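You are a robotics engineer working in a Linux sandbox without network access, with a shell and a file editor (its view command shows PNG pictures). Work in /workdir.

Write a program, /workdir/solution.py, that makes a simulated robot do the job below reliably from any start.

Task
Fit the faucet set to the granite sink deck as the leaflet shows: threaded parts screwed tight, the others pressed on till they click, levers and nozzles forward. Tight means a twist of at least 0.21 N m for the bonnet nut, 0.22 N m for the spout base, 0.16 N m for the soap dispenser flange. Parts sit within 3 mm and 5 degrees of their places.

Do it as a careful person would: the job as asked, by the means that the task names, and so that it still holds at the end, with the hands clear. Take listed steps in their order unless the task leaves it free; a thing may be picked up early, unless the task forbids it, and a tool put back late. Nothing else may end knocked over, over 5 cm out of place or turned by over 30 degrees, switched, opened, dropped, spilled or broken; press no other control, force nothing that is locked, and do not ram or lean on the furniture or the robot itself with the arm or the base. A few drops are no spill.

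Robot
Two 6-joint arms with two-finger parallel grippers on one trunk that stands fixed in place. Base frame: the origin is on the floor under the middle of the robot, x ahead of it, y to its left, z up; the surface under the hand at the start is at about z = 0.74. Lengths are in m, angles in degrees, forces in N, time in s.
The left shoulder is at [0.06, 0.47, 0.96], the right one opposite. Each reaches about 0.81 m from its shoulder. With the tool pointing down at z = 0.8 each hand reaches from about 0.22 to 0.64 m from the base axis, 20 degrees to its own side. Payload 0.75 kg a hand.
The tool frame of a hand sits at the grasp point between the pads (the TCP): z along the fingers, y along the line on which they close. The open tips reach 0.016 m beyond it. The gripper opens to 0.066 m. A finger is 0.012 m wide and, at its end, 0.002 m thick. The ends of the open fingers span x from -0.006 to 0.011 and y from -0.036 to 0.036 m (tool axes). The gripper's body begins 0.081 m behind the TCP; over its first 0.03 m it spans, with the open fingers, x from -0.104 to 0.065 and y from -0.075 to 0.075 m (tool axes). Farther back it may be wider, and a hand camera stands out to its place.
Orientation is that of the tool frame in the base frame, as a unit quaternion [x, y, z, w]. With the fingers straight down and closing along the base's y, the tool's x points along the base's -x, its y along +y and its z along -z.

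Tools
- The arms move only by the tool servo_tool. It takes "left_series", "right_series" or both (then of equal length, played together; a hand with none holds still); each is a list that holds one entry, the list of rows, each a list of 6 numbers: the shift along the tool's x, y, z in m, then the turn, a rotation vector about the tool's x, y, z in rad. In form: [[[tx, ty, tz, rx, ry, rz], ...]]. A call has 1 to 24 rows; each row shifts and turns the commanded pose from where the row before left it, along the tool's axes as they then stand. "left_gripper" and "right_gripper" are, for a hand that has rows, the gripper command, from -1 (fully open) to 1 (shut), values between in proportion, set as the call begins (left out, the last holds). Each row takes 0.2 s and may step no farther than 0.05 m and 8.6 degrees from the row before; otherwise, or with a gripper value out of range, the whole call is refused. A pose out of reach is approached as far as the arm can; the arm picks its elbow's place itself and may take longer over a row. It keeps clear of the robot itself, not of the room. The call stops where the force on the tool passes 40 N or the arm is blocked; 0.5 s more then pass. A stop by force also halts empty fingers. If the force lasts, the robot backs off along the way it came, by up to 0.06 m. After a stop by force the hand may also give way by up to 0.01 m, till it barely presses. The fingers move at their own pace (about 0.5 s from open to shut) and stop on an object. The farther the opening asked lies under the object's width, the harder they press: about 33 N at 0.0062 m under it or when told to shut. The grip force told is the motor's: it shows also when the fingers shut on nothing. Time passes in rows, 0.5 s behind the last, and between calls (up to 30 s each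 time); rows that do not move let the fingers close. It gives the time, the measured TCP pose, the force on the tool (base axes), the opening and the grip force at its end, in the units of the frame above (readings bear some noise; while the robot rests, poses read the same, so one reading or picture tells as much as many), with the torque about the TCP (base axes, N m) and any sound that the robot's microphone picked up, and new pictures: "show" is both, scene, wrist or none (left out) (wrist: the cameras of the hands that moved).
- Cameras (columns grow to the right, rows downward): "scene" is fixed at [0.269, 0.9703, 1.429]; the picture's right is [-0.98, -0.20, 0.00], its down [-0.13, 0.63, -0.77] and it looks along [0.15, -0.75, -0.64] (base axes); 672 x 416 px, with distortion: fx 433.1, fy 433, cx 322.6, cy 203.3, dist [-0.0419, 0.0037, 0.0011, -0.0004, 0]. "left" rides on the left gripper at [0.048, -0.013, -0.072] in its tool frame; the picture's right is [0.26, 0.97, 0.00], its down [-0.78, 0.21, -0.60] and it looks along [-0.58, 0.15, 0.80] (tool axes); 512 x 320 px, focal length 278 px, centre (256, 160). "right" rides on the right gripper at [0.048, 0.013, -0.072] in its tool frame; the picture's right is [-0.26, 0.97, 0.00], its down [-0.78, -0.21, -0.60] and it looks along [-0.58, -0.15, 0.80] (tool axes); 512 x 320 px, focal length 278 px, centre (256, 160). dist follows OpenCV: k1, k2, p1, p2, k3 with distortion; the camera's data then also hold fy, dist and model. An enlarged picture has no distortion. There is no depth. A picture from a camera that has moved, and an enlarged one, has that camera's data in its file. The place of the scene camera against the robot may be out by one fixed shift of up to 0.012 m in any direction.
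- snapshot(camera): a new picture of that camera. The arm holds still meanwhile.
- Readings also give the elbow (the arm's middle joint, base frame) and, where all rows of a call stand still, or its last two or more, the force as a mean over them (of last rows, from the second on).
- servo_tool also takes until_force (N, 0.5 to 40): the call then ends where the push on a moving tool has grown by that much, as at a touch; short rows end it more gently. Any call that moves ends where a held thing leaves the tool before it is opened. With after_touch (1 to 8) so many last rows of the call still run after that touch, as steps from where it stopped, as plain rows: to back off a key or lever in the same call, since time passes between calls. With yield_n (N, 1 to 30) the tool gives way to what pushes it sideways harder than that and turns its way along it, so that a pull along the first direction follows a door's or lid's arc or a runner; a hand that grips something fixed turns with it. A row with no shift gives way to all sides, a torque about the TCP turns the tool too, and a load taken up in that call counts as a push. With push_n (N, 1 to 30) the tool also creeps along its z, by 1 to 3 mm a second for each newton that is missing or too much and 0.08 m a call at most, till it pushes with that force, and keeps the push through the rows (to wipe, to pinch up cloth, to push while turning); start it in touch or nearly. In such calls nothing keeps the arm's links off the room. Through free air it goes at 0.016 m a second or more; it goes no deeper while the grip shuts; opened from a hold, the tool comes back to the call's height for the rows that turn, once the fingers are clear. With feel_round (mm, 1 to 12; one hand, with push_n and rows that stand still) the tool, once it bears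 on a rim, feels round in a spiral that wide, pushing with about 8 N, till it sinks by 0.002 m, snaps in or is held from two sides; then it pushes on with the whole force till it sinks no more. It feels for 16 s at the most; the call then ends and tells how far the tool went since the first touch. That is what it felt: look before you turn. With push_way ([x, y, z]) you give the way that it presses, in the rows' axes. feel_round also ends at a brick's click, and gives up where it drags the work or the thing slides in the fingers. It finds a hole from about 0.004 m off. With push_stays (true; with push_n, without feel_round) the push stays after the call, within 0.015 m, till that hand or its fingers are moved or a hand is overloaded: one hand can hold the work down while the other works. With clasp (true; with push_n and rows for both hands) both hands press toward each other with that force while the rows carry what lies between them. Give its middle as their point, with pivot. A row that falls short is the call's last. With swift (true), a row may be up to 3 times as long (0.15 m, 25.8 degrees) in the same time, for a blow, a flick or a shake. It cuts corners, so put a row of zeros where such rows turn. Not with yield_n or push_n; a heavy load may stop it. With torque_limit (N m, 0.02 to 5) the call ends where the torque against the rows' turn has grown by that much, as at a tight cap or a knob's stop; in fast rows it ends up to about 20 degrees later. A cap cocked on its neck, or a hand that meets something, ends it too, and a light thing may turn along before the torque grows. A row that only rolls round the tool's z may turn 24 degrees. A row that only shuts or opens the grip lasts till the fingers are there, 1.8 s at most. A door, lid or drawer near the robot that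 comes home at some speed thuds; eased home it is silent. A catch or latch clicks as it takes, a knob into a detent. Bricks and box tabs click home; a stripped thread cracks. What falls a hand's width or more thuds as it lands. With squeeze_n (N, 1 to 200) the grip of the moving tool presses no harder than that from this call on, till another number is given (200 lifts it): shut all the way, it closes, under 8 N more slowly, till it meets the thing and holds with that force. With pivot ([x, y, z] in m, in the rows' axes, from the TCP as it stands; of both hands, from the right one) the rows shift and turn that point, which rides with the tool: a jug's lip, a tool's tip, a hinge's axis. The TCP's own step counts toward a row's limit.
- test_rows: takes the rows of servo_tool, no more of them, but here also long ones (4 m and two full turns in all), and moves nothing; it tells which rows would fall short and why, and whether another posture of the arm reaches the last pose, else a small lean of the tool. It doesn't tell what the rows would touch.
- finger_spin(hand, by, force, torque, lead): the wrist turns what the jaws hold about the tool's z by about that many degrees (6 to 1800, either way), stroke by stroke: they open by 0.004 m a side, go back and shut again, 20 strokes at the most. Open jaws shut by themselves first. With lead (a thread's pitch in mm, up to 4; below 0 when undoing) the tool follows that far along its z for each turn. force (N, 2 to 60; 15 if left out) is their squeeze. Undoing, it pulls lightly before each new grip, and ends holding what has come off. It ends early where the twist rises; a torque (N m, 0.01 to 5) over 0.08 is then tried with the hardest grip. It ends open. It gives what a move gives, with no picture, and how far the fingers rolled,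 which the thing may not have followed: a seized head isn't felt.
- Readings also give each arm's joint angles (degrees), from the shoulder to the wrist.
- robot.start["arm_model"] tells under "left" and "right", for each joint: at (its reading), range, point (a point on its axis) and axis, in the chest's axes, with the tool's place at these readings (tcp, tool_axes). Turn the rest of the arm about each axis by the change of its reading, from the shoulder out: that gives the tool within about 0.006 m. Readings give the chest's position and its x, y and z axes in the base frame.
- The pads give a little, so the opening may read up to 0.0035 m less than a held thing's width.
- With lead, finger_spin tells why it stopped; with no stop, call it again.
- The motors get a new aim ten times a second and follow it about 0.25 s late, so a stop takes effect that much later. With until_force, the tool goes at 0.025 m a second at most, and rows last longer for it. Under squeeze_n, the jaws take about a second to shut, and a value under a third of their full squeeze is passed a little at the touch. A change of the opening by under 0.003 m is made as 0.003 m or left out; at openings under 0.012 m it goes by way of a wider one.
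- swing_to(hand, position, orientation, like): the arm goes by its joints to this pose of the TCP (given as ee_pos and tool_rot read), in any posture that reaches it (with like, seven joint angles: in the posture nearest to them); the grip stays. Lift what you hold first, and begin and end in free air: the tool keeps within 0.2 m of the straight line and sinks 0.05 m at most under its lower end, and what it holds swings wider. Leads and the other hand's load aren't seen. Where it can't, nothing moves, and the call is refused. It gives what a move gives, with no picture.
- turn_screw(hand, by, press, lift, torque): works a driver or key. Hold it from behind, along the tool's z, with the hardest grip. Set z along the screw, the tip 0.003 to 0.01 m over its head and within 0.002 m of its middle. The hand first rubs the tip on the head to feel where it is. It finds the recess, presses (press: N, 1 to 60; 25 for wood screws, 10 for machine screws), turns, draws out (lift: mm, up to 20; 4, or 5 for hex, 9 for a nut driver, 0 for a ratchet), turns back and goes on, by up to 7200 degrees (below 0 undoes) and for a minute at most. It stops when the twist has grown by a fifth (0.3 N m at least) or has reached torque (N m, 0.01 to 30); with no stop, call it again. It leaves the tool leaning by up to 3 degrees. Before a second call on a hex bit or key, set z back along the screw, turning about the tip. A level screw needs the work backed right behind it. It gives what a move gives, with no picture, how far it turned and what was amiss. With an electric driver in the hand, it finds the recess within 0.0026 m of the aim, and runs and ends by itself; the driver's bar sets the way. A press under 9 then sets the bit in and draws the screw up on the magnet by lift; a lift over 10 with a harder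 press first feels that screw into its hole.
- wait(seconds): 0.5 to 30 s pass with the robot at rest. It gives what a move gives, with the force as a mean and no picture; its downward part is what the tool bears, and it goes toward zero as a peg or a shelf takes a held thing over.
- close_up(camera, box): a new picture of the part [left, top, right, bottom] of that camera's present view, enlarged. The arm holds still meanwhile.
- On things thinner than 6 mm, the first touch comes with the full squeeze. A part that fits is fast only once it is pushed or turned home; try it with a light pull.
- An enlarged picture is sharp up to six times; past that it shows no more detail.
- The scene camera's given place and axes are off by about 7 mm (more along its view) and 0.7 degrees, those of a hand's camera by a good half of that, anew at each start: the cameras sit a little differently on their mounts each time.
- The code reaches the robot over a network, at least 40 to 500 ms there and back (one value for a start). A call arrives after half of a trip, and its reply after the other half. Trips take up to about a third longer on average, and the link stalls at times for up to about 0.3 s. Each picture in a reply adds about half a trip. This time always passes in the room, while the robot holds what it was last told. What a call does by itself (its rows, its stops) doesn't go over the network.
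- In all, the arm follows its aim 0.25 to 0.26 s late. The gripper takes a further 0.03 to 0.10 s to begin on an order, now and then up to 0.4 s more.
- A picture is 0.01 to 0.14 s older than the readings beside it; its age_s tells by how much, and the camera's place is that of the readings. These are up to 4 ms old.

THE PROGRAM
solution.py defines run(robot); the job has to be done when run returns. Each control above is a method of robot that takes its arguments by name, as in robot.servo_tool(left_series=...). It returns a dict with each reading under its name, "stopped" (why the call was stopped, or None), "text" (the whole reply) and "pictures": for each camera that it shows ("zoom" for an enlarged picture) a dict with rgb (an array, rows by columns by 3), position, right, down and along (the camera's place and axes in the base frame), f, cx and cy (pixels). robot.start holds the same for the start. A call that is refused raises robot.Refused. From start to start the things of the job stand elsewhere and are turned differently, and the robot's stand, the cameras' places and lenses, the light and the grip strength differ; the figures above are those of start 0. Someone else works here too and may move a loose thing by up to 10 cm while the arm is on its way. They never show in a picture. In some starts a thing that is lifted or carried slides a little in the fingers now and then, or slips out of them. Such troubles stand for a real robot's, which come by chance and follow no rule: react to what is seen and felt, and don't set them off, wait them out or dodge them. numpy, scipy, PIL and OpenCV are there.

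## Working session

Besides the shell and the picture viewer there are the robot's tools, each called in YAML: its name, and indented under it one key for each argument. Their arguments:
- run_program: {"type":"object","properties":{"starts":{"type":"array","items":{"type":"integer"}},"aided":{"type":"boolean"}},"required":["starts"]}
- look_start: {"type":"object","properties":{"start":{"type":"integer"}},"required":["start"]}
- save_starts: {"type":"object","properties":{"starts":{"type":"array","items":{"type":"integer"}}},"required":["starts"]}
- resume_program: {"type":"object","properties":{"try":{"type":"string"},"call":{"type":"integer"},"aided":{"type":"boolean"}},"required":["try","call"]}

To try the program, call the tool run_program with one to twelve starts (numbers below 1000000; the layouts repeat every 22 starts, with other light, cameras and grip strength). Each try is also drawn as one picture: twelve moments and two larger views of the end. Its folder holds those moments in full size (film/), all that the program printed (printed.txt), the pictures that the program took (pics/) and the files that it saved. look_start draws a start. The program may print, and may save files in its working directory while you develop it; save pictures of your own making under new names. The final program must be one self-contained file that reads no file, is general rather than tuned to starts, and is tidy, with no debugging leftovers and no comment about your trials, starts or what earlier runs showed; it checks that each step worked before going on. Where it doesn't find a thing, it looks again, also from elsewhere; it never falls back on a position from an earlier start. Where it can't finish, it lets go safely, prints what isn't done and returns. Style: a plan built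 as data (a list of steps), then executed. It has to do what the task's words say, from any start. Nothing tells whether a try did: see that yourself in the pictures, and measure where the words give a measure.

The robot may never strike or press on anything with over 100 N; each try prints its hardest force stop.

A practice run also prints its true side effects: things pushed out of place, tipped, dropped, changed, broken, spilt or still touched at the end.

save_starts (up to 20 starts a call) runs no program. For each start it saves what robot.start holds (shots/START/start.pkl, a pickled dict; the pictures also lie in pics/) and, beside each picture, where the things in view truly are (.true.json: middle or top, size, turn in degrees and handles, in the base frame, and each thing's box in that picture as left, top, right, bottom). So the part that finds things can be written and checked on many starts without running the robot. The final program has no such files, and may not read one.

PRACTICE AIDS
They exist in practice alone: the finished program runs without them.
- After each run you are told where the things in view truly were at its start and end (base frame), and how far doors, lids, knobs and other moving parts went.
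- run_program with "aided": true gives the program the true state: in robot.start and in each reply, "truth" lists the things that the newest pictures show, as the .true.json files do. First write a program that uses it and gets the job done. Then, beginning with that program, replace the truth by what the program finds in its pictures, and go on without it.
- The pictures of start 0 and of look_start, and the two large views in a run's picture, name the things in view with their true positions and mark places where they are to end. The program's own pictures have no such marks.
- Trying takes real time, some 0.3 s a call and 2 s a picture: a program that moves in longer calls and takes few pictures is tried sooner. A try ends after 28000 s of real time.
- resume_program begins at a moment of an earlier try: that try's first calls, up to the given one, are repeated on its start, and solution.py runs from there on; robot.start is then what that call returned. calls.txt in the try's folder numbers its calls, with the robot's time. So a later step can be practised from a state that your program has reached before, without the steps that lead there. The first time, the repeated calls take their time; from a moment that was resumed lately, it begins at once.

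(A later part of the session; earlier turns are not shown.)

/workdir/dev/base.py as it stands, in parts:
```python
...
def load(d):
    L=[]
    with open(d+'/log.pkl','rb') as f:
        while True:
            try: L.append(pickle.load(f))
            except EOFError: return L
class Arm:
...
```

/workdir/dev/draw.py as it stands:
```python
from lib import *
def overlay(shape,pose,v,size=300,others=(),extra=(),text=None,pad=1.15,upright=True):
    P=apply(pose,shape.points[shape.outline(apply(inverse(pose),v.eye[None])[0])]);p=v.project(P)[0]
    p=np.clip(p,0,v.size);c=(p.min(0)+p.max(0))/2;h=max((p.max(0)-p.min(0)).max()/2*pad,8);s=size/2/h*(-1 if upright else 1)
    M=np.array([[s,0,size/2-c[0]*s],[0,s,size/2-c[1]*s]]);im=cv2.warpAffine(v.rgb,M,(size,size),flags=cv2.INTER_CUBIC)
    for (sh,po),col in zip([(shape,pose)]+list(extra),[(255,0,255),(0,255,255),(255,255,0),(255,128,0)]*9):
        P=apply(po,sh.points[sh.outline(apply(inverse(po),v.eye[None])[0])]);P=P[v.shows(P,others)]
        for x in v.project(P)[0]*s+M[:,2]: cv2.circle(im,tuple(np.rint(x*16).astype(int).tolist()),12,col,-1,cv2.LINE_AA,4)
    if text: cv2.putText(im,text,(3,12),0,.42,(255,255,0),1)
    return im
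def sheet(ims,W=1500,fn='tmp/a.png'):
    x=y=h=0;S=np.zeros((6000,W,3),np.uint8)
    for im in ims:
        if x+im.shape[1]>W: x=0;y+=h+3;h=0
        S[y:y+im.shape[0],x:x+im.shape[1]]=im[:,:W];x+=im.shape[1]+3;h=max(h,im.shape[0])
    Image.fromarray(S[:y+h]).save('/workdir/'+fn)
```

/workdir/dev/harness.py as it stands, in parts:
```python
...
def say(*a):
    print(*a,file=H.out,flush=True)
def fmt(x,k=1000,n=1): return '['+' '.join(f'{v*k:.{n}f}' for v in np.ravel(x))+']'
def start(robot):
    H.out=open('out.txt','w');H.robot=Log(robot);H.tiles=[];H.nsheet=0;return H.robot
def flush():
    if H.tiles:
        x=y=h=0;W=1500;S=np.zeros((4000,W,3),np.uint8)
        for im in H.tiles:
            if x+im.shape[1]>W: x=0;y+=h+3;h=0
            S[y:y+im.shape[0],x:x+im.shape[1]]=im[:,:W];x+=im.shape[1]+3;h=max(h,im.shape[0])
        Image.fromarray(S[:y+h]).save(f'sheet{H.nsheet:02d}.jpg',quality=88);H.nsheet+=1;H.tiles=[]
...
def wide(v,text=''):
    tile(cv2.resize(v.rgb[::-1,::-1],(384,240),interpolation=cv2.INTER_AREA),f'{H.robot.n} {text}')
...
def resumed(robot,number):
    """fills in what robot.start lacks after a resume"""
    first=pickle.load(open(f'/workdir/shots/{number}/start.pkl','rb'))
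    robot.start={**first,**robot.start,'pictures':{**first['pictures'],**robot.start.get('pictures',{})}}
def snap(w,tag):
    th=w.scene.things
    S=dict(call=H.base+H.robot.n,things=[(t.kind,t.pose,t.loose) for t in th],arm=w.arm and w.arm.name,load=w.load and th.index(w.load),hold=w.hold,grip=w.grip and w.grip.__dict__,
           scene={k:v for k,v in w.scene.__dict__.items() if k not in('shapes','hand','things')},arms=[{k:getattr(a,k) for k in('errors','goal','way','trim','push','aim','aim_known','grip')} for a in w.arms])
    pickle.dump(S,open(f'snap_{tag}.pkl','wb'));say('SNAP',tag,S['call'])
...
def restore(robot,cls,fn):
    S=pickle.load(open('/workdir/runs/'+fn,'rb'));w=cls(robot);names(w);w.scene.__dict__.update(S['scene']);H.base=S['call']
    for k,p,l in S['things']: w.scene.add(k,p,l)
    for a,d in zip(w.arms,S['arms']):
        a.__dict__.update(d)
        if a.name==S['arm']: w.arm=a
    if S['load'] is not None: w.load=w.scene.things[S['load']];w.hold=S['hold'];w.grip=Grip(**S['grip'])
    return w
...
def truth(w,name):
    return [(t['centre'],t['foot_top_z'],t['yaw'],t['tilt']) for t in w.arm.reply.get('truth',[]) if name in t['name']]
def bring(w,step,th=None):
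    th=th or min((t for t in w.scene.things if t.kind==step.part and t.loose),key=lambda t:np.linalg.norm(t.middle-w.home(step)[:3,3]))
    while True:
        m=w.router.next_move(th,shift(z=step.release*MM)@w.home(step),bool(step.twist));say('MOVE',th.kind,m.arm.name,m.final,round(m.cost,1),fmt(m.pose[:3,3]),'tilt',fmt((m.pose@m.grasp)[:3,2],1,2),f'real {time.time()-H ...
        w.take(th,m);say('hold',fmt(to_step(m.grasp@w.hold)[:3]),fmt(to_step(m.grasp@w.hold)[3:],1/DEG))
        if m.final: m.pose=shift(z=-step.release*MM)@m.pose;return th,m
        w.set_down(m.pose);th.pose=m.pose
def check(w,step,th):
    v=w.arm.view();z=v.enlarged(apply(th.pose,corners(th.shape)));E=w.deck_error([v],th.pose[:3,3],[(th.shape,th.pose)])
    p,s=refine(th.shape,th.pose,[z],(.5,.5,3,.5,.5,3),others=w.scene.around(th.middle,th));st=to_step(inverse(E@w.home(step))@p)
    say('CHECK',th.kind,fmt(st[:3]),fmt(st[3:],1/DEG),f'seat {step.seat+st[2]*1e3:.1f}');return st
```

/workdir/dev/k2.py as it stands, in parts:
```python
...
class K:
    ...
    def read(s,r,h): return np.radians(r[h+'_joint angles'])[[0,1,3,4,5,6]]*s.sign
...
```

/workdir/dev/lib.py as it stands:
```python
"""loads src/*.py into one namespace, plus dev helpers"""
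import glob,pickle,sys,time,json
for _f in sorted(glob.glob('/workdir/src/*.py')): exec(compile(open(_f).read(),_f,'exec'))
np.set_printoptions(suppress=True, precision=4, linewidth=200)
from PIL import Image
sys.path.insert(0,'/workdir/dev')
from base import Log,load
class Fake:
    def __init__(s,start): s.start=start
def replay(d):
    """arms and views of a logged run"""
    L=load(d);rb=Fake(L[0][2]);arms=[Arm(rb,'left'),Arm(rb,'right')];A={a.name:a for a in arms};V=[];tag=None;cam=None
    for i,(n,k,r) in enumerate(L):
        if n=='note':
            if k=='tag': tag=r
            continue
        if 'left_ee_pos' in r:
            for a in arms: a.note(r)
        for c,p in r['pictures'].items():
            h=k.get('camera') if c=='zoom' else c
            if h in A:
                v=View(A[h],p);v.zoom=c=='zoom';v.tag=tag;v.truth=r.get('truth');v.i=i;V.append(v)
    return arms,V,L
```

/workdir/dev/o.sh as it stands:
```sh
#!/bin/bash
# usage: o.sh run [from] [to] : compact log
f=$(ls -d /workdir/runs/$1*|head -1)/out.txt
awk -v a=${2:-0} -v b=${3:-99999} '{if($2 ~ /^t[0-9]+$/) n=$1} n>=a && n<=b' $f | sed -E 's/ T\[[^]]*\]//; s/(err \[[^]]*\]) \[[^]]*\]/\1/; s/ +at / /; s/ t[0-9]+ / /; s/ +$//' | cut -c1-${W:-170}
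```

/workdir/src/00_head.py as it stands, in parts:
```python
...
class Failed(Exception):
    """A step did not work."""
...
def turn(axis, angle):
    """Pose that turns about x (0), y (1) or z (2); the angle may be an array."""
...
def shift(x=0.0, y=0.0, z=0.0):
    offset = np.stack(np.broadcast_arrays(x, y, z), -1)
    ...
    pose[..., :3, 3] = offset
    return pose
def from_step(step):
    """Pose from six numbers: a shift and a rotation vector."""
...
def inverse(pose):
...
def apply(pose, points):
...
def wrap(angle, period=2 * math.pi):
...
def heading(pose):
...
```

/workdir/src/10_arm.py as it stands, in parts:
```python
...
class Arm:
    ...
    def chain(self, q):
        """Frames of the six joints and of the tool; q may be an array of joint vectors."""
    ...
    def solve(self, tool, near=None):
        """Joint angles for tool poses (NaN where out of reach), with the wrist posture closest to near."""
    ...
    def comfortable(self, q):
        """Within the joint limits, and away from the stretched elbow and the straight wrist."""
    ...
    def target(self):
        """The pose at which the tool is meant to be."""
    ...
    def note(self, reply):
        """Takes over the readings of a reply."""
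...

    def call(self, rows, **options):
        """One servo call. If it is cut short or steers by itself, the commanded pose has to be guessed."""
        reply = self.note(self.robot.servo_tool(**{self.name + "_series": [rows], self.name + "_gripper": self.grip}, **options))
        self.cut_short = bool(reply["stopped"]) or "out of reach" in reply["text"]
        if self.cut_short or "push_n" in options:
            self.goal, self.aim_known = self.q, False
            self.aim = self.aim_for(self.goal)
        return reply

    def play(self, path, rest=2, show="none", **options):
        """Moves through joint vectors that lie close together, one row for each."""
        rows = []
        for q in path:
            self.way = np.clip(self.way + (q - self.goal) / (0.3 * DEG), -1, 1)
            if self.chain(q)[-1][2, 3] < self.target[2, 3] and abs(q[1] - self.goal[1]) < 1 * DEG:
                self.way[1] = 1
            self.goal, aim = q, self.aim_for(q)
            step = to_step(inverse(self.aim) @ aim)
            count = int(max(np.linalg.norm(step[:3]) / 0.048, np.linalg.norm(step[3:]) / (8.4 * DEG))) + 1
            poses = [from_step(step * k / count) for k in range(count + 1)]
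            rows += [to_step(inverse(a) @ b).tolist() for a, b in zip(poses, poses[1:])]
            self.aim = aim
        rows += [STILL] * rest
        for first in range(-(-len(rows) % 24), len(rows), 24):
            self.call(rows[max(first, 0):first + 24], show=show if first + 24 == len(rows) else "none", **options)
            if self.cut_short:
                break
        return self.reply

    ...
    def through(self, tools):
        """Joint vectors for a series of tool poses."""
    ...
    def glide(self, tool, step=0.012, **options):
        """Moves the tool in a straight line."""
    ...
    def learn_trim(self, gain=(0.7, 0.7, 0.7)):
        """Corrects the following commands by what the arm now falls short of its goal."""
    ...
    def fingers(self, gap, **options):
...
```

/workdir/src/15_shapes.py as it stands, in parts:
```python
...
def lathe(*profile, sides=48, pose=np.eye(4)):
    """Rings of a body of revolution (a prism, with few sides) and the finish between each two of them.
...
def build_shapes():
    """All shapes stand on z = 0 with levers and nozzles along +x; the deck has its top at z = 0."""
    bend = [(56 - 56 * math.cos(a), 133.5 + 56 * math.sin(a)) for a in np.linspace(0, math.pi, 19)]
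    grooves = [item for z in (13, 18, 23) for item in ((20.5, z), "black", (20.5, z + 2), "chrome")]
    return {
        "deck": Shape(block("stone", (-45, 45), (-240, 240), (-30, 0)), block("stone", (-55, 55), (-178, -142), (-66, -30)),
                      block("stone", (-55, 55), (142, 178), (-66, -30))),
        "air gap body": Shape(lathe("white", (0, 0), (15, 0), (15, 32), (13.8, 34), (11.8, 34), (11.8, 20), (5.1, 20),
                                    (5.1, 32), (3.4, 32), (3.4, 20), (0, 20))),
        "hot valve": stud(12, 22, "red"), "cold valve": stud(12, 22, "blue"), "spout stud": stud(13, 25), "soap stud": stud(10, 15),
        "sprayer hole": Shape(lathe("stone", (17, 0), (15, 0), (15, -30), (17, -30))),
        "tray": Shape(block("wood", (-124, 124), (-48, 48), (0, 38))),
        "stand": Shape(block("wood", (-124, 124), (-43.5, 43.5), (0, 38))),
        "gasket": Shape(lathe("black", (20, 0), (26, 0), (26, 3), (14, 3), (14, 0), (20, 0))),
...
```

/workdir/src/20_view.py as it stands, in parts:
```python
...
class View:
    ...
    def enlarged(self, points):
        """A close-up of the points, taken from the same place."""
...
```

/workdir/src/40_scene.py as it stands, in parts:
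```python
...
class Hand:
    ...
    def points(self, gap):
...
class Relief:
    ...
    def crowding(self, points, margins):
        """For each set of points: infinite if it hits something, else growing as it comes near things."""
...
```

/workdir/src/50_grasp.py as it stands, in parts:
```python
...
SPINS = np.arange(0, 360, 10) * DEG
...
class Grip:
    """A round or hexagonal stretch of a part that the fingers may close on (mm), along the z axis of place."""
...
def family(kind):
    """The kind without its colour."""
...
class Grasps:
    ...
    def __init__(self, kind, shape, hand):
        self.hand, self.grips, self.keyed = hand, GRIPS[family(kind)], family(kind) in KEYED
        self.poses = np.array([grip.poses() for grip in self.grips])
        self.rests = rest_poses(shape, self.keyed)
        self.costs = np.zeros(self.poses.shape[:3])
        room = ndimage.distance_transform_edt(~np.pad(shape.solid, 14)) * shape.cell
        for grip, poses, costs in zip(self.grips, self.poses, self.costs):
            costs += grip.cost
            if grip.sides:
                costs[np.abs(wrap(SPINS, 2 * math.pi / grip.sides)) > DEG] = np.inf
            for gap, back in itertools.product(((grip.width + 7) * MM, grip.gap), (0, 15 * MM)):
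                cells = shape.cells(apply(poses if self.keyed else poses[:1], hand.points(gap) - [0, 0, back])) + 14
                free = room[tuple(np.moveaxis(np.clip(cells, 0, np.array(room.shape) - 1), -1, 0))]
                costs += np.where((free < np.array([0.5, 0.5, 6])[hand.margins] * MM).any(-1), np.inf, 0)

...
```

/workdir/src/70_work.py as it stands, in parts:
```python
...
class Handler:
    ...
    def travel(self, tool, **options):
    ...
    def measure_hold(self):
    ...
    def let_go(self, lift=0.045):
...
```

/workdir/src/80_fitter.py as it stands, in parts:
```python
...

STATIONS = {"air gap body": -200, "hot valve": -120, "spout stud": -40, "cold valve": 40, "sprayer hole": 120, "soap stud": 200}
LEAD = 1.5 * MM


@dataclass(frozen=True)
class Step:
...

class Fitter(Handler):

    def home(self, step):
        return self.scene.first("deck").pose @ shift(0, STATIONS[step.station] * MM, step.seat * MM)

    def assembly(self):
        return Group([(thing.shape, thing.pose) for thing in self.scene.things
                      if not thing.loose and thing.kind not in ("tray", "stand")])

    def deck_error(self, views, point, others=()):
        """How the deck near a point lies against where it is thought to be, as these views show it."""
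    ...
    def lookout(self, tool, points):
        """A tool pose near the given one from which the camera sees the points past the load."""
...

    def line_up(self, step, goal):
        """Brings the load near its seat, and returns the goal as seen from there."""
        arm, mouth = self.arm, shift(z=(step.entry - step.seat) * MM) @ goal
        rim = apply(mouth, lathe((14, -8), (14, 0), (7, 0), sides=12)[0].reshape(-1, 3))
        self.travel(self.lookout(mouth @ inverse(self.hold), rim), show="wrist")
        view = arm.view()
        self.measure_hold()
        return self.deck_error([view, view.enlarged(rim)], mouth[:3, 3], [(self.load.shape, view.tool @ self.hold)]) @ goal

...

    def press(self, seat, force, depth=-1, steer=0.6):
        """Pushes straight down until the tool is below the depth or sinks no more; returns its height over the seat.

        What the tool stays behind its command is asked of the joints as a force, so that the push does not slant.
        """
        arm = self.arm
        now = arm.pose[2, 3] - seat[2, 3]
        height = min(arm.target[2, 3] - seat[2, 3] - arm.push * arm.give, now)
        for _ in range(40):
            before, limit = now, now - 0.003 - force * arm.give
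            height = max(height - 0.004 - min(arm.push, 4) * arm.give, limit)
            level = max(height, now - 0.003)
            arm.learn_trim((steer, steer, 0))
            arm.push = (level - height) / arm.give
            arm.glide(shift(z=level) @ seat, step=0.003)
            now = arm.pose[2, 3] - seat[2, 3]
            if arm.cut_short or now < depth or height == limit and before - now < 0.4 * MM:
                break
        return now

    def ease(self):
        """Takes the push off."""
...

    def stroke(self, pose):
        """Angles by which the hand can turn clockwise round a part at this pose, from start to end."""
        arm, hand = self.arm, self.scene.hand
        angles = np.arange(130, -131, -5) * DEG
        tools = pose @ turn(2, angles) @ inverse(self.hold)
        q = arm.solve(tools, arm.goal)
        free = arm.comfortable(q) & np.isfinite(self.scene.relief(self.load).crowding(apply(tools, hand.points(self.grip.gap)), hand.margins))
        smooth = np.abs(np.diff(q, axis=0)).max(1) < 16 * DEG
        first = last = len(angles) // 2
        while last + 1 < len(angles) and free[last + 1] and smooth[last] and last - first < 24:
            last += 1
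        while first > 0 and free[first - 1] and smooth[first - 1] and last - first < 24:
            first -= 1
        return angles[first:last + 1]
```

```bash
cd /workdir
python - <<'EOF'
p='/workdir/src/80_fitter.py';s=open(p).read()
a=s.index("    def line_up");b=s.index("    def press")
s=s[:a]+'''    def headroom(self, step):
        """Height over its seat from which a part is clear of all that stands at its station."""
        home = self.home(step)
        return max(apply(thing.pose, thing.shape.surface)[:, 2].max() for thing in self.scene.things
                   if not thing.loose and np.linalg.norm((thing.pose - home)[:2, 3]) < 0.01) - home[2, 3]

    def line_up(self, step, goal):
        """Brings the load near its seat, and returns the goal as seen from there."""
        arm, mouth = self.arm, shift(z=self.headroom(step)) @ goal
        rim = apply(mouth, lathe((14, -8), (14, 0), (7, 0), sides=12)[0].reshape(-1, 3))
        self.travel(self.lookout(mouth @ inverse(self.hold), rim), show="wrist")
        view = arm.view()
        self.measure_hold()
        return self.deck_error([view, view.enlarged(rim)], mouth[:3, 3], [(self.load.shape, view.tool @ self.hold)]) @ goal

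    def enter(self, step, seat):
        """Feels for the mouth of the seat with light touches, and returns the tool's seated pose as felt."""
        arm, top, entry = self.arm, self.headroom(step), (step.entry - step.seat) * MM
        stops = np.r_[top + 0.018, np.linspace(top + 0.01, entry + 0.004, 2 + int((top - entry) / 0.008))]
        spots = np.stack(np.meshgrid(*[np.linspace(-5, 5, 21) * MM] * 2), -1)
        chance, spot = np.exp(-0.5 * (spots ** 2).sum(-1) / (1.3 * MM) ** 2), np.zeros(2)
        for _ in range(8):
            aim = shift(*spot) @ seat
            for height in stops:
                arm.glide(shift(z=height) @ aim, step=0.006)
                if (arm.pose - arm.target)[2, 3] > 6 * MM:
                    break
                arm.learn_trim((0.7, 0.7, 0.5))
            tried = (arm.pose - seat)[:2, 3]
            if self.press(aim, 7, entry - 3 * MM, steer=0) < entry - 1.8 * MM:
                return shift(*(arm.pose - seat)[:2, 3]) @ seat
            chance *= 1 - 0.85 * np.exp(-(((spots - tried) ** 2).sum(-1) / (1.3 * MM) ** 2) ** 2)
            spot = spots.reshape(-1, 2)[ndimage.gaussian_filter(chance, 2).argmax()]
            arm.push = 0
            arm.glide(shift(z=top + 0.024) @ aim)
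        raise Failed("it does not go in")

'''+s[b:]
s=s.replace('''        arm = self.arm
        now = arm.pose[2, 3] - seat[2, 3]
''','''        arm = self.arm
        now, trim = arm.pose[2, 3] - seat[2, 3], arm.trim
''').replace('''                break
        return now
''','''                break
        arm.trim = trim
        return now
''')
s=s[:s.index("    def stroke")]+'''    def stroke(self, pose):
        """The least and the greatest angle by which the hand can go round a part at this pose."""
        arm, hand, relief = self.arm, self.scene.hand, self.scene.relief(self.load)
        angles = np.arange(-130, 131, 5) * DEG
        tools = pose @ turn(2, angles) @ inverse(self.hold)
        q = arm.solve(tools, arm.goal)
        free = arm.comfortable(q) & np.isfinite(relief.crowding(apply(tools, hand.points(self.grip.gap)), hand.margins))
        smooth = np.abs(np.diff(q, axis=0)).max(1) < 16 * DEG
        low = high = len(angles) // 2
        while high - low < 24:
            ways = [(abs(q[new, 5]), new) for new, link in ((low - 1, low - 1), (high + 1, high))
                    if 0 <= new < len(angles) and free[new] and smooth[link]]
            if not ways:
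                break
            low, high = min(low, min(ways)[1]), max(high, min(ways)[1])
        return angles[low], angles[high]

    def screw(self, step, seat):
        """Turns the load home stroke by stroke, then tightens it in small steps; returns the twist reached."""
        arm = self.arm
        self.press(seat, 3)
        self.ease()
        pose = shift(z=2 * MM) @ seat @ self.hold
        low, high = self.stroke(pose)
        period = 2 * math.pi / self.grip.sides if self.grip.sides else 5 * DEG
        span = (high - low + DEG) // period * period

        def go_round(start, end, height=0.0, pace=7.5 * DEG, **options):
            angles = np.linspace(start, end, int(abs(end - start) / pace + 0.99) + 1)[1:]
            arm.play(arm.through(shift(z=height) @ pose @ turn(2, angles) @ inverse(self.hold)), **options)

        angle, turned, twists = 0.0, 0.0, None
        while turned < 5.5 * 2 * math.pi:
            if angle < low + DEG:
                arm.fingers(self.grip.gap)
                go_round(angle, angle + span)
                arm.learn_trim((0.5, 0.5, 0.5))
                arm.fingers(0)
                angle += span
            elif twists is None:
                go_round(angle, low, -MM, 6 * DEG, rest=0, torque_limit=0.15)
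                reached = heading(inverse(pose) @ arm.pose @ self.hold) if arm.cut_short else low
                angle, turned, twists = reached, turned + max(angle - reached, 5 * DEG), [] if arm.cut_short else None
            else:
                go_round(angle, angle - 3 * DEG, -MM, rest=1)
                angle, twists = angle - 3 * DEG, twists + [arm.torque[2] - TWIST_FRICTION]
                if twists[-1] > 1.7 * step.twist or len(twists) > 12 and max(twists) > 1.15 * step.twist:
                    return max(twists)
                if len(twists) > 12:
                    twists = None
        raise Failed("the thread does not take")
'''
s=s.replace("LEAD = 1.5 * MM","TWIST_FRICTION = 0.1")
open(p,'w').write(s)
p='/workdir/src/10_arm.py';s=open(p).read()
a=s.index("    def call(");b=s.index("    def play")
s=s[:a]+'''    def call(self, rows, **options):
        """One servo call. If it is cut short, the robot's command goes on from the measured pose."""
        reply = self.note(self.robot.servo_tool(**{self.name + "_series": [rows], self.name + "_gripper": self.grip}, **options))
        self.cut_short = bool(reply["stopped"]) or "out of reach" in reply["text"]
        if self.cut_short:
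            self.goal, self.aim, self.aim_known, self.push = self.q, self.chain(self.read)[-1], False, 0.0
        return reply

'''+s[b:]
s=s.replace("if self.chain(q)[-1][2, 3] < self.target[2, 3] and","if self.chain(q)[-1][2, 3] < self.target[2, 3] - 0.2 * MM and")
open(p,'w').write(s)
p='/workdir/src/50_grasp.py';s=open(p).read()
s=s.replace("costs[np.abs(wrap(SPINS, 2 * math.pi / grip.sides)) > DEG] = np.inf","costs[np.abs(wrap(SPINS - math.pi / 2, 2 * math.pi / grip.sides)) > DEG] = np.inf")
open(p,'w').write(s)
p='/workdir/src/15_shapes.py';s=open(p).read()
s=s.replace("(-66, -30)","(-68, -30)")
open(p,'w').write(s)
EOF
python - <<'EOF'
import numpy as np, math
angles=(np.arange(6)+.5)*60; print(angles)
EOF
```

```text
[ 30.  90. 150. 210. 270. 330.]
```

```bash
cd /workdir; cat > src/75_plan.py <<'EOF'
# ---------------------------------------------------------------- the plan

STATIONS = {"air gap body": -200, "hot valve": -120, "spout stud": -40, "cold valve": 40, "sprayer hole": 120, "soap stud": 200}


@dataclass(frozen=True)
class Step:
    """A part, its station, and the heights over the deck (mm) where it is home and where it first meets its seat."""
    part: str
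    station: str
    seat: float
    entry: float
    twist: float = 0.0
    release: float = 0.0


PLAN = [
    Step("gasket", "spout stud", 0, 25, release=5),
    Step("blue cartridge", "cold valve", 1, 22),
    Step("red cartridge", "hot valve", 1, 22),
    Step("spout base", "spout stud", 3, 25, twist=0.22),
    Step("nut", "cold valve", 13, 25, twist=0.21),
    Step("nut", "hot valve", 13, 25, twist=0.21),
    Step("escutcheon", "cold valve", 0, 29),
    Step("escutcheon", "hot valve", 0, 29),
    Step("cold lever", "cold valve", 37, 57),
    Step("hot lever", "hot valve", 37, 57),
    Step("blue button", "cold valve", 61, 69),
    Step("red button", "hot valve", 61, 69),
    Step("cap", "air gap body", 22, 34),
    Step("cover", "air gap body", 0, 38),
    Step("flange", "soap stud", 0, 15, twist=0.16),
    Step("holder", "sprayer hole", -14, 0),
    Step("pump", "soap stud", -28, 4),
    Step("pump head", "soap stud", 38, 50),
    Step("sprayer", "sprayer hole", -4, 26),
    Step("spout", "spout stud", 13, 43),
]
EOF
python - <<'EOF'
p='/workdir/src/80_fitter.py';s=open(p).read()
a=s.index("STATIONS =");b=s.index("TWIST_FRICTION");s=s[:a]+s[b:]
a=s.index("@dataclass");b=s.index("class Fitter");s=s[:a]+s[b:]
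open(p,'w').write(s)
p='/workdir/dev/harness.py';s=open(p).read()
s+='''
def do(w,step,force=27):
    say('STEP',step.part,step.station)
    th,m=bring(w,step);goal=w.line_up(step,m.pose);seat=w.enter(step,goal@inverse(w.hold));say('ENTERED',fmt((seat@w.hold-goal)[:3,3]),'at',fmt((w.arm.pose-seat)[2,3]))
    if step.twist: say('TWIST',w.screw(step,seat))
    else: say('pressed to',w.press(seat,force,step.release*MM+.002 if step.release else -1)*1e3);w.ease()
    wide(w.arm.view());say('tool says seat',step.seat+(w.arm.pose-seat)[2,3]*1e3)
    w.let_go();check(w,step,th);say('TRUTH',truth(w,step.part.split()[-1]));th.pose=w.home(step)@turn(2,0 if family(step.part) in KEYED else heading(inverse(w.home(step))@th.pose));th.loose=False
    snap(w,str(PLAN.index(step)))
'''
open(p,'w').write(s)
EOF
cat > solution.py <<'EOF'
import sys; sys.path.insert(0,'/workdir/dev')
from harness import *
def run(robot):
    resumed(robot,1);robot=start(robot);w=restore(robot,Fitter,'018_start1/snap_carts.pkl');sc=w.scene
    try:
        for step in PLAN[3:16]: do(w,step)
    except Failed as e: say('FAILED',e)
    finally: flush()
EOF
```

```text
(no output)
```

resume_program:
  try: "018_start1"
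  call: 179
  aided: true

```text
start 1: the program ran to its end; ended at 1134 s after 314 calls; force stops 0; side effects: fs hot bell is still touched; picture: runs/021_start1/film.png
truly, at the start (base frame, m): granite sink deck middle [0.626, 0.106, 0.791], turned -91.0 degrees; red faucet cartridge middle [0.556, -0.235, 0.796], turned -91.0 degrees; handle escutcheon middle [0.396, 0.408, 0.758], turned 118.0 degrees; blue faucet cartridge middle [0.555, -0.291, 0.796], turned -91.0 degrees; handle escutcheon middle [0.435, -0.36, 0.758], turned -175.0 degrees; spout gasket middle [0.439, -0.26, 0.787], turned -91.0 degrees; soap pump middle [0.735, -0.301, 0.748], turned -171.0 degrees; side sprayer middle [0.478, 0.211, 0.754], turned -79.0 degrees; bonnet nut middle [0.366, 0.273, 0.748], turned -64.0 degrees; hot lever handle middle [0.489, 0.269, 0.756], turned -88.0 degrees; red index button middle [0.5, -0.233, 0.779], turned -91.0 degrees; bonnet nut middle [0.501, 0.094, 0.748], turned 143.0 degrees; cold lever handle middle [0.4, -0.049, 0.756], turned -63.0 degrees; blue index button middle [0.499, -0.289, 0.779], turned -91.0 degrees; spout base middle [0.455, -0.155, 0.76], turned 161.0 degrees; gooseneck spout middle [0.676, 0.423, 0.848], turned -90.0 degrees
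truly, at the end (base frame, m): granite sink deck middle [0.626, 0.106, 0.791], turned -91.0 degrees; handle escutcheon middle [0.624, 0.065, 0.913], turned 123.0 degrees; blue faucet cartridge middle [0.625, 0.066, 0.837], turned -36.0 degrees; handle escutcheon middle [0.435, -0.36, 0.758], turned -175.0 degrees; soap pump middle [0.735, -0.301, 0.748], turned -171.0 degrees; side sprayer middle [0.478, 0.211, 0.754], turned -79.0 degrees; hot lever handle middle [0.489, 0.269, 0.756], turned -88.0 degrees; red index button middle [0.497, -0.234, 0.779], turned -92.0 degrees; bonnet nut middle [0.625, 0.066, 0.829], turned -159.0 degrees; cold lever handle middle [0.4, -0.049, 0.756], turned -63.0 degrees; blue index button middle [0.496, -0.29, 0.779], turned -92.0 degrees; spout base middle [0.627, 0.146, 0.831], turned 138.0 degrees; gooseneck spout middle [0.676, 0.423, 0.848], turned -90.0 degrees; soap dispenser flange middle [0.37, -0.157, 0.752], turned -172.0 degrees; soap pump head middle [0.391, 0.201, 0.751], turned -3.0 degrees; sprayer holder middle [0.578, -0.374, 0.76], turned 176.0 degrees
```

```bash
cd /workdir; W=200 dev/o.sh 021 | grep -vE "^[0-9]+ [lr] |^hold|^   fit"; grep -iE "click|crack|thud|sound|hear" runs/021_start1/out.txt | cut -c1-250| head; ls runs/021_start1
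```

```text
STEP spout base spout stud
MOVE spout base right False 3.7 [498.0 -2.0 736.2] tilt [0.22 0.26 -0.94] real 307
MOVE spout base left True 0.7 [620.2 151.8 805.2] tilt [0.50 -0.01 -0.87] real 337
ENTERED [-0.9 0.7 0.0] [16.1]
TWIST 0.42000000000000004
tool says seat 5.6147688912140366
CHECK spout base [-0.6 0.7 -0.1] [0.5 -0.7 133.4] seat 2.9
TRUTH [([0.627, 0.146, 0.831], [0.811, 0.851], 138.0, 0)]
SNAP 3 271
STEP nut cold valve
MOVE nut left True 2.5 [618.6 71.8 815.2] tilt [0.64 -0.01 -0.77] real 580
ENTERED [0.1 0.3 0.0] [4.6]
TWIST 0.39
tool says seat 14.782144410127252
CHECK nut [0.7 0.6 1.5] [-0.1 -0.6 -39.3] seat 14.5
TRUTH [([0.366, 0.273, 0.748], [0.74, 0.756], -64.0, 0), ([0.625, 0.066, 0.829], [0.821, 0.837], -159.0, 0)]
SNAP 4 370
STEP nut hot valve
MOVE nut left True 1.3 [621.7 231.8 815.2] tilt [0.34 -0.01 -0.94] real 845
ENTERED [-1.0 -0.2 0.0] [7.4]
TWIST 0.37
tool says seat 15.621008644302702
CHECK nut [-0.5 0.1 -0.8] [-0.3 0.8 -157.2] seat 12.2
TRUTH [([0.629, 0.226, 0.829], [0.821, 0.837], 22.0, 0), ([0.625, 0.066, 0.829], [0.821, 0.837], -159.0, 0)]
SNAP 5 438
STEP escutcheon cold valve
MOVE escutcheon left True 1.1 [618.6 71.8 802.2] tilt [0.63 -0.12 -0.77] real 1093
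FAILED it does not go in
calls.txt
film
film.png
log.pkl
out.txt
pics
printed.txt
sheet00.jpg
sheet01.jpg
snap_3.pkl
snap_4.pkl
snap_5.pkl
solution.py
```

```bash
cd /workdir; dev/o.sh 021 446 472 | sed 's/ l n[0-9]*//'; grep -E "^(26[0-8]|36[0-7]) " runs/021_start1/out.txt | cut -c1-260 | sed -E 's/ t[0-9]+ l / /; s/ +at \[[0-9. ]* ([0-9.]+)\]/ z \1/'
```

```text
446 [383.5 412.5 807.4] err [0.1 -1.2 -0.3] F[4 -1 -7] gap 43.9
   fit escutcheon score 0.65 moved [1.6 -0.1 -0.5] turned [0.0 0.1 0.0] -> [17.3 -0.1 22.9]
hold [-1.9 0.3 -0.5] [-0.1 0.0 -0.2]
448 [413.5 372.9 845.1] err [-198.0 330.2 -64.1] F[-1 2 -6] gap 43.9
449 [611.7 41.3 905.2] err [0.2 -1.3 -4.1] F[-12 12 -2] gap 43.9
   fit escutcheon score 0.56 moved [-0.1 0.1 0.1] turned [0.1 -0.1 0.1] -> [17.2 0.0 23.0]
   fit ? score 0.46 moved [1.4 -0.3 0.3] turned [-0.0 0.2 0.1] -> [-1.2 -1.8 2.6]
451 [617.3 73.4 874.6] err [-1.3 1.7 -33.0] F[14 -13 -2] gap 43.9
452 [618.0 73.8 883.9] err [-0.6 2.1 -15.8] F[-1 2 -4] gap 43.9
453 [619.9 72.7 891.3] err [1.2 1.0 0.5] F[-1 1 -3] gap 43.9
454 [619.6 72.3 883.5] err [1.0 0.6 1.6] F[8 -7 -1] gap 43.9
455 [618.5 71.6 876.9] err [-0.1 -0.1 3.8] F[11 -9 -1] gap 43.9
456 [618.8 70.8 872.0] err [0.2 -0.9 7.8] F[8 -7 0] gap 43.9
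457 [616.2 72.1 871.5] err [-2.4 0.4 2.5] F[-5 5 -4] gap 43.9 push 3
458 [615.5 72.3 868.8] err [-3.1 0.6 0.3] F[5 -4 1] gap 43.9 push 7
459 [615.7 71.8 868.4] err [-3.0 0.1 2.6] F[3 -3 2] gap 43.9 push 7
460 [615.3 71.8 867.3] err [-3.3 0.1 1.9] F[2 -2 2] gap 43.9 push 7
461 [615.4 71.7 866.7] err [-3.3 0.0 2.4] F[2 -0 2] gap 43.9 push 7
462 [615.2 71.5 865.2] err [-3.4 -0.2 1.5] F[4 -3 2] gap 43.9 push 7
463 [615.0 72.2 861.6] err [-3.7 0.5 -0.6] F[6 -6 4] gap 43.9 push 7
464 [615.7 71.9 861.2] err [-2.9 0.1 2.6] F[6 -6 6] gap 43.9 push 7
465 [619.6 68.6 931.6] err [1.0 -3.1 18.0] F[-2 2 -5] gap 43.9
466 [617.6 69.5 914.2] err [-1.0 -2.7 6.6] F[8 -7 1] gap 43.9
467 [617.4 70.9 923.3] err [-1.2 -1.3 12.1] F[-12 10 -3] gap 43.9 push 3
468 [616.8 70.8 931.6] err [-1.8 -1.5 11.2] F[2 -2 -0] gap 43.9 push 7
469 [619.3 69.7 930.1] err [0.7 -2.5 16.4] F[1 -1 1] gap 43.9
470 [619.4 69.1 922.8] err [0.7 -3.2 15.2] F[4 -4 2] gap 43.9
471 [616.6 71.1 930.3] err [-2.1 -1.1 10.5] F[-9 8 -4] gap 43.9 push 6
472 [617.6 70.6 947.8] err [-1.0 -1.6 20.5] F[-9 8 -5] gap 43.9 push 7
260 n2 z 839.8 err [1.4 0.7 0.8] [-0.6 -0.3 1.6] F[15 -9 -7] T[0.23 0.13 0.37] gap 36.4 
261 n2 z 840.0 err [1.8 0.3 1.0] [-0.6 -0.3 1.3] F[16 -10 -7] T[0.16 0.12 0.32] gap 36.4 
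262 n2 z 840.0 err [2.1 -0.0 1.1] [-0.3 -0.3 1.5] F[16 -9 -7] T[0.09 0.11 0.18] gap 36.0 
263 n2 z 840.3 err [2.6 -0.4 1.4] [-0.4 -0.4 1.0] F[20 -11 -7] T[0.08 0.11 0.05] gap 35.4 
264 n2 z 840.4 err [2.1 -0.4 1.5] [-0.5 -0.4 1.2] F[18 -10 -7] T[0.18 0.11 0.17] gap 35.4 
265 n2 z 840.5 err [1.7 0.0 1.5] [-0.7 -0.3 2.0] F[12 -7 -9] T[0.04 -0.07 0.38] gap 35.4 
266 n2 z 840.6 err [1.5 0.1 1.6] [-0.9 0.0 1.9] F[10 -5 -10] T[0.09 -0.23 0.52] gap 35.4 
267 n1 z 840.6 err [1.2 0.1 1.6] [-1.0 0.1 1.9] F[11 -6 -11] T[0.12 -0.10 0.47] gap 35.4 
268 n2 z 856.7 err [3.9 -1.2 17.7] [-1.3 -1.4 1.0] F[8 -5 -5] T[0.04 0.21 0.04] gap 52.4 
360 n10 {'torque_limit': 0.15} z 837.1 err [-0.4 -0.3 0.5] [0.1 -0.3 0.2] F[-14 6 2] T[0.15 -0.18 0.14] gap 31.3 
361 n2 z 836.3 err [0.8 -0.2 -0.3] [0.1 -0.1 0.3] F[-10 5 1] T[0.02 0.04 -0.04] gap 48.3 
362 n10 z 836.9 err [-0.3 -0.5 -0.7] [0.1 0.1 0.2] F[-11 10 1] T[-0.11 -0.05 -0.05] gap 48.3 
363 n2 z 837.1 err [0.2 -0.1 -0.5] [0.3 0.2 0.5] F[-12 10 1] T[-0.17 -0.30 -0.02] gap 31.3 
364 n10 {'torque_limit': 0.15} z 837.0 err [0.0 -1.4 0.4] [0.2 0.1 6.5] F[13 -5 4] T[-0.02 0.27 -0.44] gap 31.3 stopped in row 10 (left hand): the torque grew by the amount asked; the commanded pose is now the measured one
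365 n2 z 837.4 err [-0.4 -0.6 0.8] [-0.1 0.5 1.8] F[-12 3 -10] T[0.13 -0.05 0.49] gap 31.3 
366 n1 z 837.4 err [-0.4 -0.6 0.8] [-0.2 0.5 1.7] F[-11 3 -10] T[-0.01 0.04 0.28] gap 31.3 
367 n2 z 844.3 err [2.3 -1.2 7.7] [-0.6 -0.5 0.7] F[-0 -1 -2] T[0.09 0.14 -0.12] gap 48.3 
```

View /workdir/runs/021_start1/sheet01.jpg

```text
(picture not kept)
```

```bash
cd /workdir; cat > tmp/jj.py <<'EOF'
import sys;sys.path.insert(0,'/workdir/dev')
from lib import *
d,a,b,base=sys.argv[1],int(sys.argv[2]),int(sys.argv[3]),int(sys.argv[4])
L=[l for l in load(d) if l[0]!='note'];rb=Fake(L[0][2]);A=Arm(rb,'left');print('crank',A.crank/DEG)
cmd=None
for i,(n,k,r) in enumerate(L):
    if 'left_ee_pos' not in r: continue
    A.note(r)
    if n=='swing_to' and k['hand']=='left': cmd=shift(*k['position']);cmd[:3,:3]=Rotation.from_quat(k['orientation']).as_matrix()
    if n=='servo_tool' and 'left_series' in k and cmd is not None:
        for row in k['left_series'][0]: cmd=cmd@from_step(np.array(row))
        if r['stopped']: cmd=A.chain(A.read)[-1]
    if a<=i+base<=b and cmd is not None and n!='close_up':
        qc=A.solve(cmd,A.read);print(i+base,'cmd',np.round(qc/DEG,1),'read-cmd',np.round((A.read-qc)/DEG,2),'z',round(cmd[2,3]*1e3),[l for l in r['text'].split('\n') if 'allow' in l and 'left' in l and i+base==b])
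EOF
python tmp/jj.py runs/021_start1 446 472 179;python tmp/jj.py runs/021_start1 254 269 179
```

```text
crank 11.221760664198735
446 cmd [ -6.6   6.8 152.3   9.2 -23.2  -8.1] read-cmd [-0.08  1.75 -0.12  0.4  -0.22 -0.02] z 827 []
448 cmd [-15.3   1.6 139.1   6.9   1.  -10.2] read-cmd [ 0.23  1.73  0.69  0.06 -0.07  0.3 ] z 869 []
449 cmd [-42.8  56.9  32.4  21.8  53.7 -42. ] read-cmd [-0.16  1.7  -0.93 -0.7   1.25  0.83] z 930 []
451 cmd [-40.2  51.5  43.8  21.6  48.1 -41.8] read-cmd [-0.02  3.74 -0.83 -0.69  0.75  0.56] z 923 []
452 cmd [-40.2  51.8  41.5  21.1  49.9 -41.1] read-cmd [ 0.03  3.13  0.2  -0.46  0.42  0.36] z 932 []
453 cmd [-40.3  52.4  40.6  21.   50.3 -41.1] read-cmd [ 0.11  2.49  0.05 -0.44  0.56  0.35] z 931 []
454 cmd [-40.4  52.6  41.9  21.6  48.9 -42. ] read-cmd [ 0.17  2.4   0.06 -0.42  0.38  0.28] z 922 []
455 cmd [-40.5  52.9  43.2  22.2  47.6 -42.9] read-cmd [ 0.11  2.16  0.02 -0.4   0.52  0.31] z 912 []
456 cmd [-40.5  53.4  44.2  22.8  46.1 -43.8] read-cmd [ 0.08  1.69 -0.03 -0.47  0.48  0.37] z 901 []
457 cmd [-40.5  52.4  43.5  22.2  47.3 -43.1] read-cmd [ 0.07  2.58  0.58 -0.58  0.38  0.24] z 916 []
458 cmd [-40.5  54.1  44.3  22.1  47.2 -43.4] read-cmd [ 0.03  1.   -0.04 -0.35  0.39  0.06] z 889 []
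459 cmd [-40.5  54.2  44.8  22.3  46.7 -43.7] read-cmd [ 0.02  0.89 -0.39 -0.45  0.65  0.21] z 886 []
460 cmd [-40.5  54.3  44.9  22.3  46.6 -43.8] read-cmd [ 0.    0.93 -0.4  -0.48  0.72  0.26] z 885 []
461 cmd [-40.5  54.3  45.1  22.4  46.3 -43.9] read-cmd [-0.02  0.93 -0.55 -0.47  0.86  0.31] z 884 []
462 cmd [-40.5  54.3  45.1  22.4  46.3 -44. ] read-cmd [-0.02  0.97 -0.45 -0.49  0.7   0.36] z 883 []
463 cmd [-40.5  54.4  45.3  22.5  46.1 -44.1] read-cmd [-0.04  0.94  0.04 -0.08  0.33  0.18] z 882 []
464 cmd [-40.5  54.6  45.6  22.7  45.6 -44.4] read-cmd [-0.04  0.74 -0.05  0.02  0.26  0.17] z 878 []
465 cmd [-40.5  49.8  36.1  19.9  54.2 -39.1] read-cmd [ 0.04  3.1   1.19 -0.45 -0.11  0.12] z 986 []
466 cmd [-40.4  51.8  39.1  20.4  52.3 -40.1] read-cmd [-0.02  1.34  0.84 -0.55 -0.1   0.53] z 945 []
467 cmd [-40.4  51.7  38.1  20.   53.4 -39.7] read-cmd [ 0.02  1.16  0.55 -0.4   0.52  0.06] z 951 []
468 cmd [-40.4  51.1  36.3  19.2  55.3 -38.8] read-cmd [ 0.03  1.67  0.78 -0.33  0.15  0.05] z 966 []
469 cmd [-40.4  51.7  38.   20.1  53.3 -39.6] read-cmd [ 0.01  1.1  -0.32 -0.45  0.73  0.44] z 951 []
470 cmd [-40.4  51.8  39.1  20.5  52.3 -40.2] read-cmd [-0.02  1.25 -0.36 -0.53  0.6   0.56] z 945 []
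471 cmd [-40.4  51.1  36.4  19.3  55.2 -38.8] read-cmd [ 0.01  1.64  1.07 -0.2   0.13 -0.11] z 966 []
472 cmd [-40.4  50.6  34.6  18.9  56.7 -38.1] read-cmd [ 0.04  1.83  0.35 -0.26  0.46 -0.11] z 982 ["left joints allow a turn about the tool's z of: [210.0, -130.0]"]
crank 11.221760664198735
```

```bash
cd /workdir; grep -E "^(2[1-6][0-9]) " runs/021_start1/out.txt | sed -E 's/ t[0-9]+ l / /; s/ +at \[[0-9. ]* ([0-9.]+)\]/ z \1/; s/\{.*\}//; s/T\[[^ ]* [^ ]* /T[/; s/\] \[[^ ]* [^ ]* /] [/' | cut -c1-110 | sed -n '3,52p'
```

```text
212 n5 z 847.6 err [-0.1 -0.2 -3.5] [0.0] F[4 -2 2] T[0.07] gap 36.0 push 2 
213 n5 z 842.8 err [0.2 -0.2 -1.7] [0.0] F[3 -2 5] T[0.03] gap 36.0 push 2 
214 n4 z 841.8 err [1.2 -0.3 1.9] [-0.3] F[5 -4 11] T[0.08] gap 35.4 push 3 
215 n3 z 841.7 err [1.4 -0.2 3.0] [-0.4] F[7 -5 12] T[0.10] gap 35.4 push 3 
216 n3 z 842.0 err [1.2 -0.0 1.3] [-0.4] F[-1 -0 4] T[-0.05] gap 35.4 
217 n15  z 842.4 err [1.0 -1.3 3.4] [0.9] F[-13 4 -1] T[0.12] gap 35.4 
218 n2 z 840.4 err [-1.2 -1.1 1.4] [-0.2] F[-15 5 0] T[0.09] gap 52.4 
219 n17 z 841.3 err [-1.4 -1.4 1.3] [-0.0] F[-14 10 0] T[-0.12] gap 52.4 
220 n2 z 841.4 err [-1.1 -1.5 1.4] [-0.0] F[-5 3 3] T[0.06] gap 36.4 
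221 n19  z 844.4 err [2.2 1.0 5.5] [0.7] F[-13 6 3] T[0.09] gap 36.4 
222 n2 z 839.5 err [0.9 0.8 0.5] [-0.1] F[-17 6 1] T[0.08] gap 52.4 
223 n17 z 840.1 err [0.1 -0.0 0.1] [0.0] F[-10 8 0] T[0.04] gap 52.4 
224 n2 z 839.9 err [0.0 -1.1 -0.1] [-0.0] F[2 -1 1] T[0.06] gap 35.4 
225 n19  z 846.5 err [4.0 -0.9 7.5] [0.5] F[-9 2 2] T[0.13] gap 35.4 
226 n2 z 839.3 err [0.9 0.2 0.3] [0.0] F[-9 3 0] T[-0.02] gap 52.4 
227 n17 z 840.6 err [-1.3 -0.1 0.6] [-0.2] F[-13 11 0] T[-0.08] gap 52.4 
228 n2 z 840.6 err [-1.0 -1.3 0.6] [-0.1] F[-14 11 0] T[-0.14] gap 36.0 
229 n19  z 840.2 err [0.7 1.1 1.2] [0.4] F[-16 7 1] T[0.08] gap 36.0 
230 n2 z 838.9 err [0.9 0.7 -0.1] [-0.0] F[-17 6 0] T[0.08] gap 52.0 
231 n17 z 840.9 err [0.3 0.2 1.0] [-0.1] F[-13 10 0] T[-0.10] gap 52.0 
232 n2 z 841.2 err [0.5 -0.9 1.2] [0.0] F[-5 4 2] T[0.01] gap 36.0 
233 n19  z 845.2 err [2.8 -2.1 6.2] [0.4] F[-10 2 1] T[0.13] gap 35.4 
234 n2 z 841.0 err [1.7 -1.1 2.1] [-0.0] F[-3 1 1] T[0.01] gap 52.4 
235 n17 z 840.3 err [0.1 -0.1 0.3] [-0.2] F[-14 10 0] T[-0.08] gap 52.4 
236 n2 z 840.3 err [0.1 -0.6 0.4] [-0.2] F[-14 11 0] T[-0.13] gap 36.4 
237 n19  z 843.6 err [2.3 -0.4 4.6] [0.4] F[-13 5 2] T[0.10] gap 36.0 
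238 n2 z 827.0 err [0.8 2.4 -12.0] [0.0] F[-3 1 -0] T[-0.07] gap 52.4 
239 n17 z 839.9 err [-0.3 -0.1 -0.1] [-0.3] F[-13 11 0] T[-0.11] gap 52.4 
240 n2 z 840.1 err [0.1 -1.0 0.1] [-0.3] F[-1 1 2] T[0.08] gap 36.0 
241 n19  z 845.8 err [3.3 -1.7 6.8] [0.7] F[-8 1 -0] T[0.18] gap 35.4 
242 n2 z 839.9 err [-0.3 -0.7 1.0] [-0.2] F[-11 3 0] T[0.15] gap 52.4 
243 n17 z 839.9 err [0.4 -0.6 -0.0] [-0.4] F[-13 11 0] T[-0.07] gap 52.4 
244 n2 z 839.8 err [0.4 -0.9 -0.2] [-0.1] F[-6 4 3] T[-0.02] gap 36.0 
245 n19  z 844.9 err [3.1 -0.3 5.9] [0.3] F[-10 3 1] T[0.14] gap 36.0 
246 n2 z 839.6 err [1.0 1.4 0.7] [-0.3] F[-16 6 0] T[0.12] gap 52.0 
247 n17 z 840.2 err [-1.2 0.8 0.3] [-0.3] F[-13 10 0] T[-0.05] gap 52.0 
248 n2 z 840.2 err [-0.7 -1.1 0.2] [-0.5] F[-0 -1 4] T[0.05] gap 36.4 
249 n19  z 846.7 err [3.5 0.5 7.7] [0.2] F[-14 4 2] T[0.15] gap 36.4 
250 n2 z 839.7 err [0.4 1.4 0.8] [-0.3] F[-17 6 -0] T[0.14] gap 52.4 
251 n17 z 840.8 err [0.5 0.2 0.8] [-0.2] F[-14 10 0] T[-0.04] gap 52.4 
252 n2 z 840.7 err [1.0 -0.6 0.7] [-0.2] F[4 -3 6] T[0.11] gap 35.4 
253 n19  z 840.9 err [1.1 -0.4 2.0] [-0.3] F[-12 4 -1] T[0.07] gap 35.4 
254 n2 z 838.9 err [1.1 0.7 -0.1] [-0.3] F[4 -1 1] T[-0.07] gap 52.4 
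255 n17 z 839.8 err [0.5 0.2 -0.2] [-0.2] F[-11 8 1] T[0.10] gap 52.4 
256 n2 z 839.6 err [0.0 -0.2 -0.4] [-0.1] F[-10 8 0] T[-0.09] gap 36.0 
257 n19  z 839.4 err [-1.0 0.6 0.4] [83.7] F[-8 6 -3] T[-0.13] gap 36.0 stopped in row 6 (left hand): the torq
258 n2 z 839.0 err [-0.1 0.5 0.0] [1.8] F[0 -3 6] T[0.35] gap 36.0 
259 n2 z 839.7 err [0.6 0.8 0.8] [1.6] F[12 -8 -5] T[0.44] gap 36.4 
260 n2 z 839.8 err [1.4 0.7 0.8] [1.6] F[15 -9 -7] T[0.37] gap 36.4 
261 n2 z 840.0 err [1.8 0.3 1.0] [1.3] F[16 -10 -7] T[0.32] gap 36.4 
```

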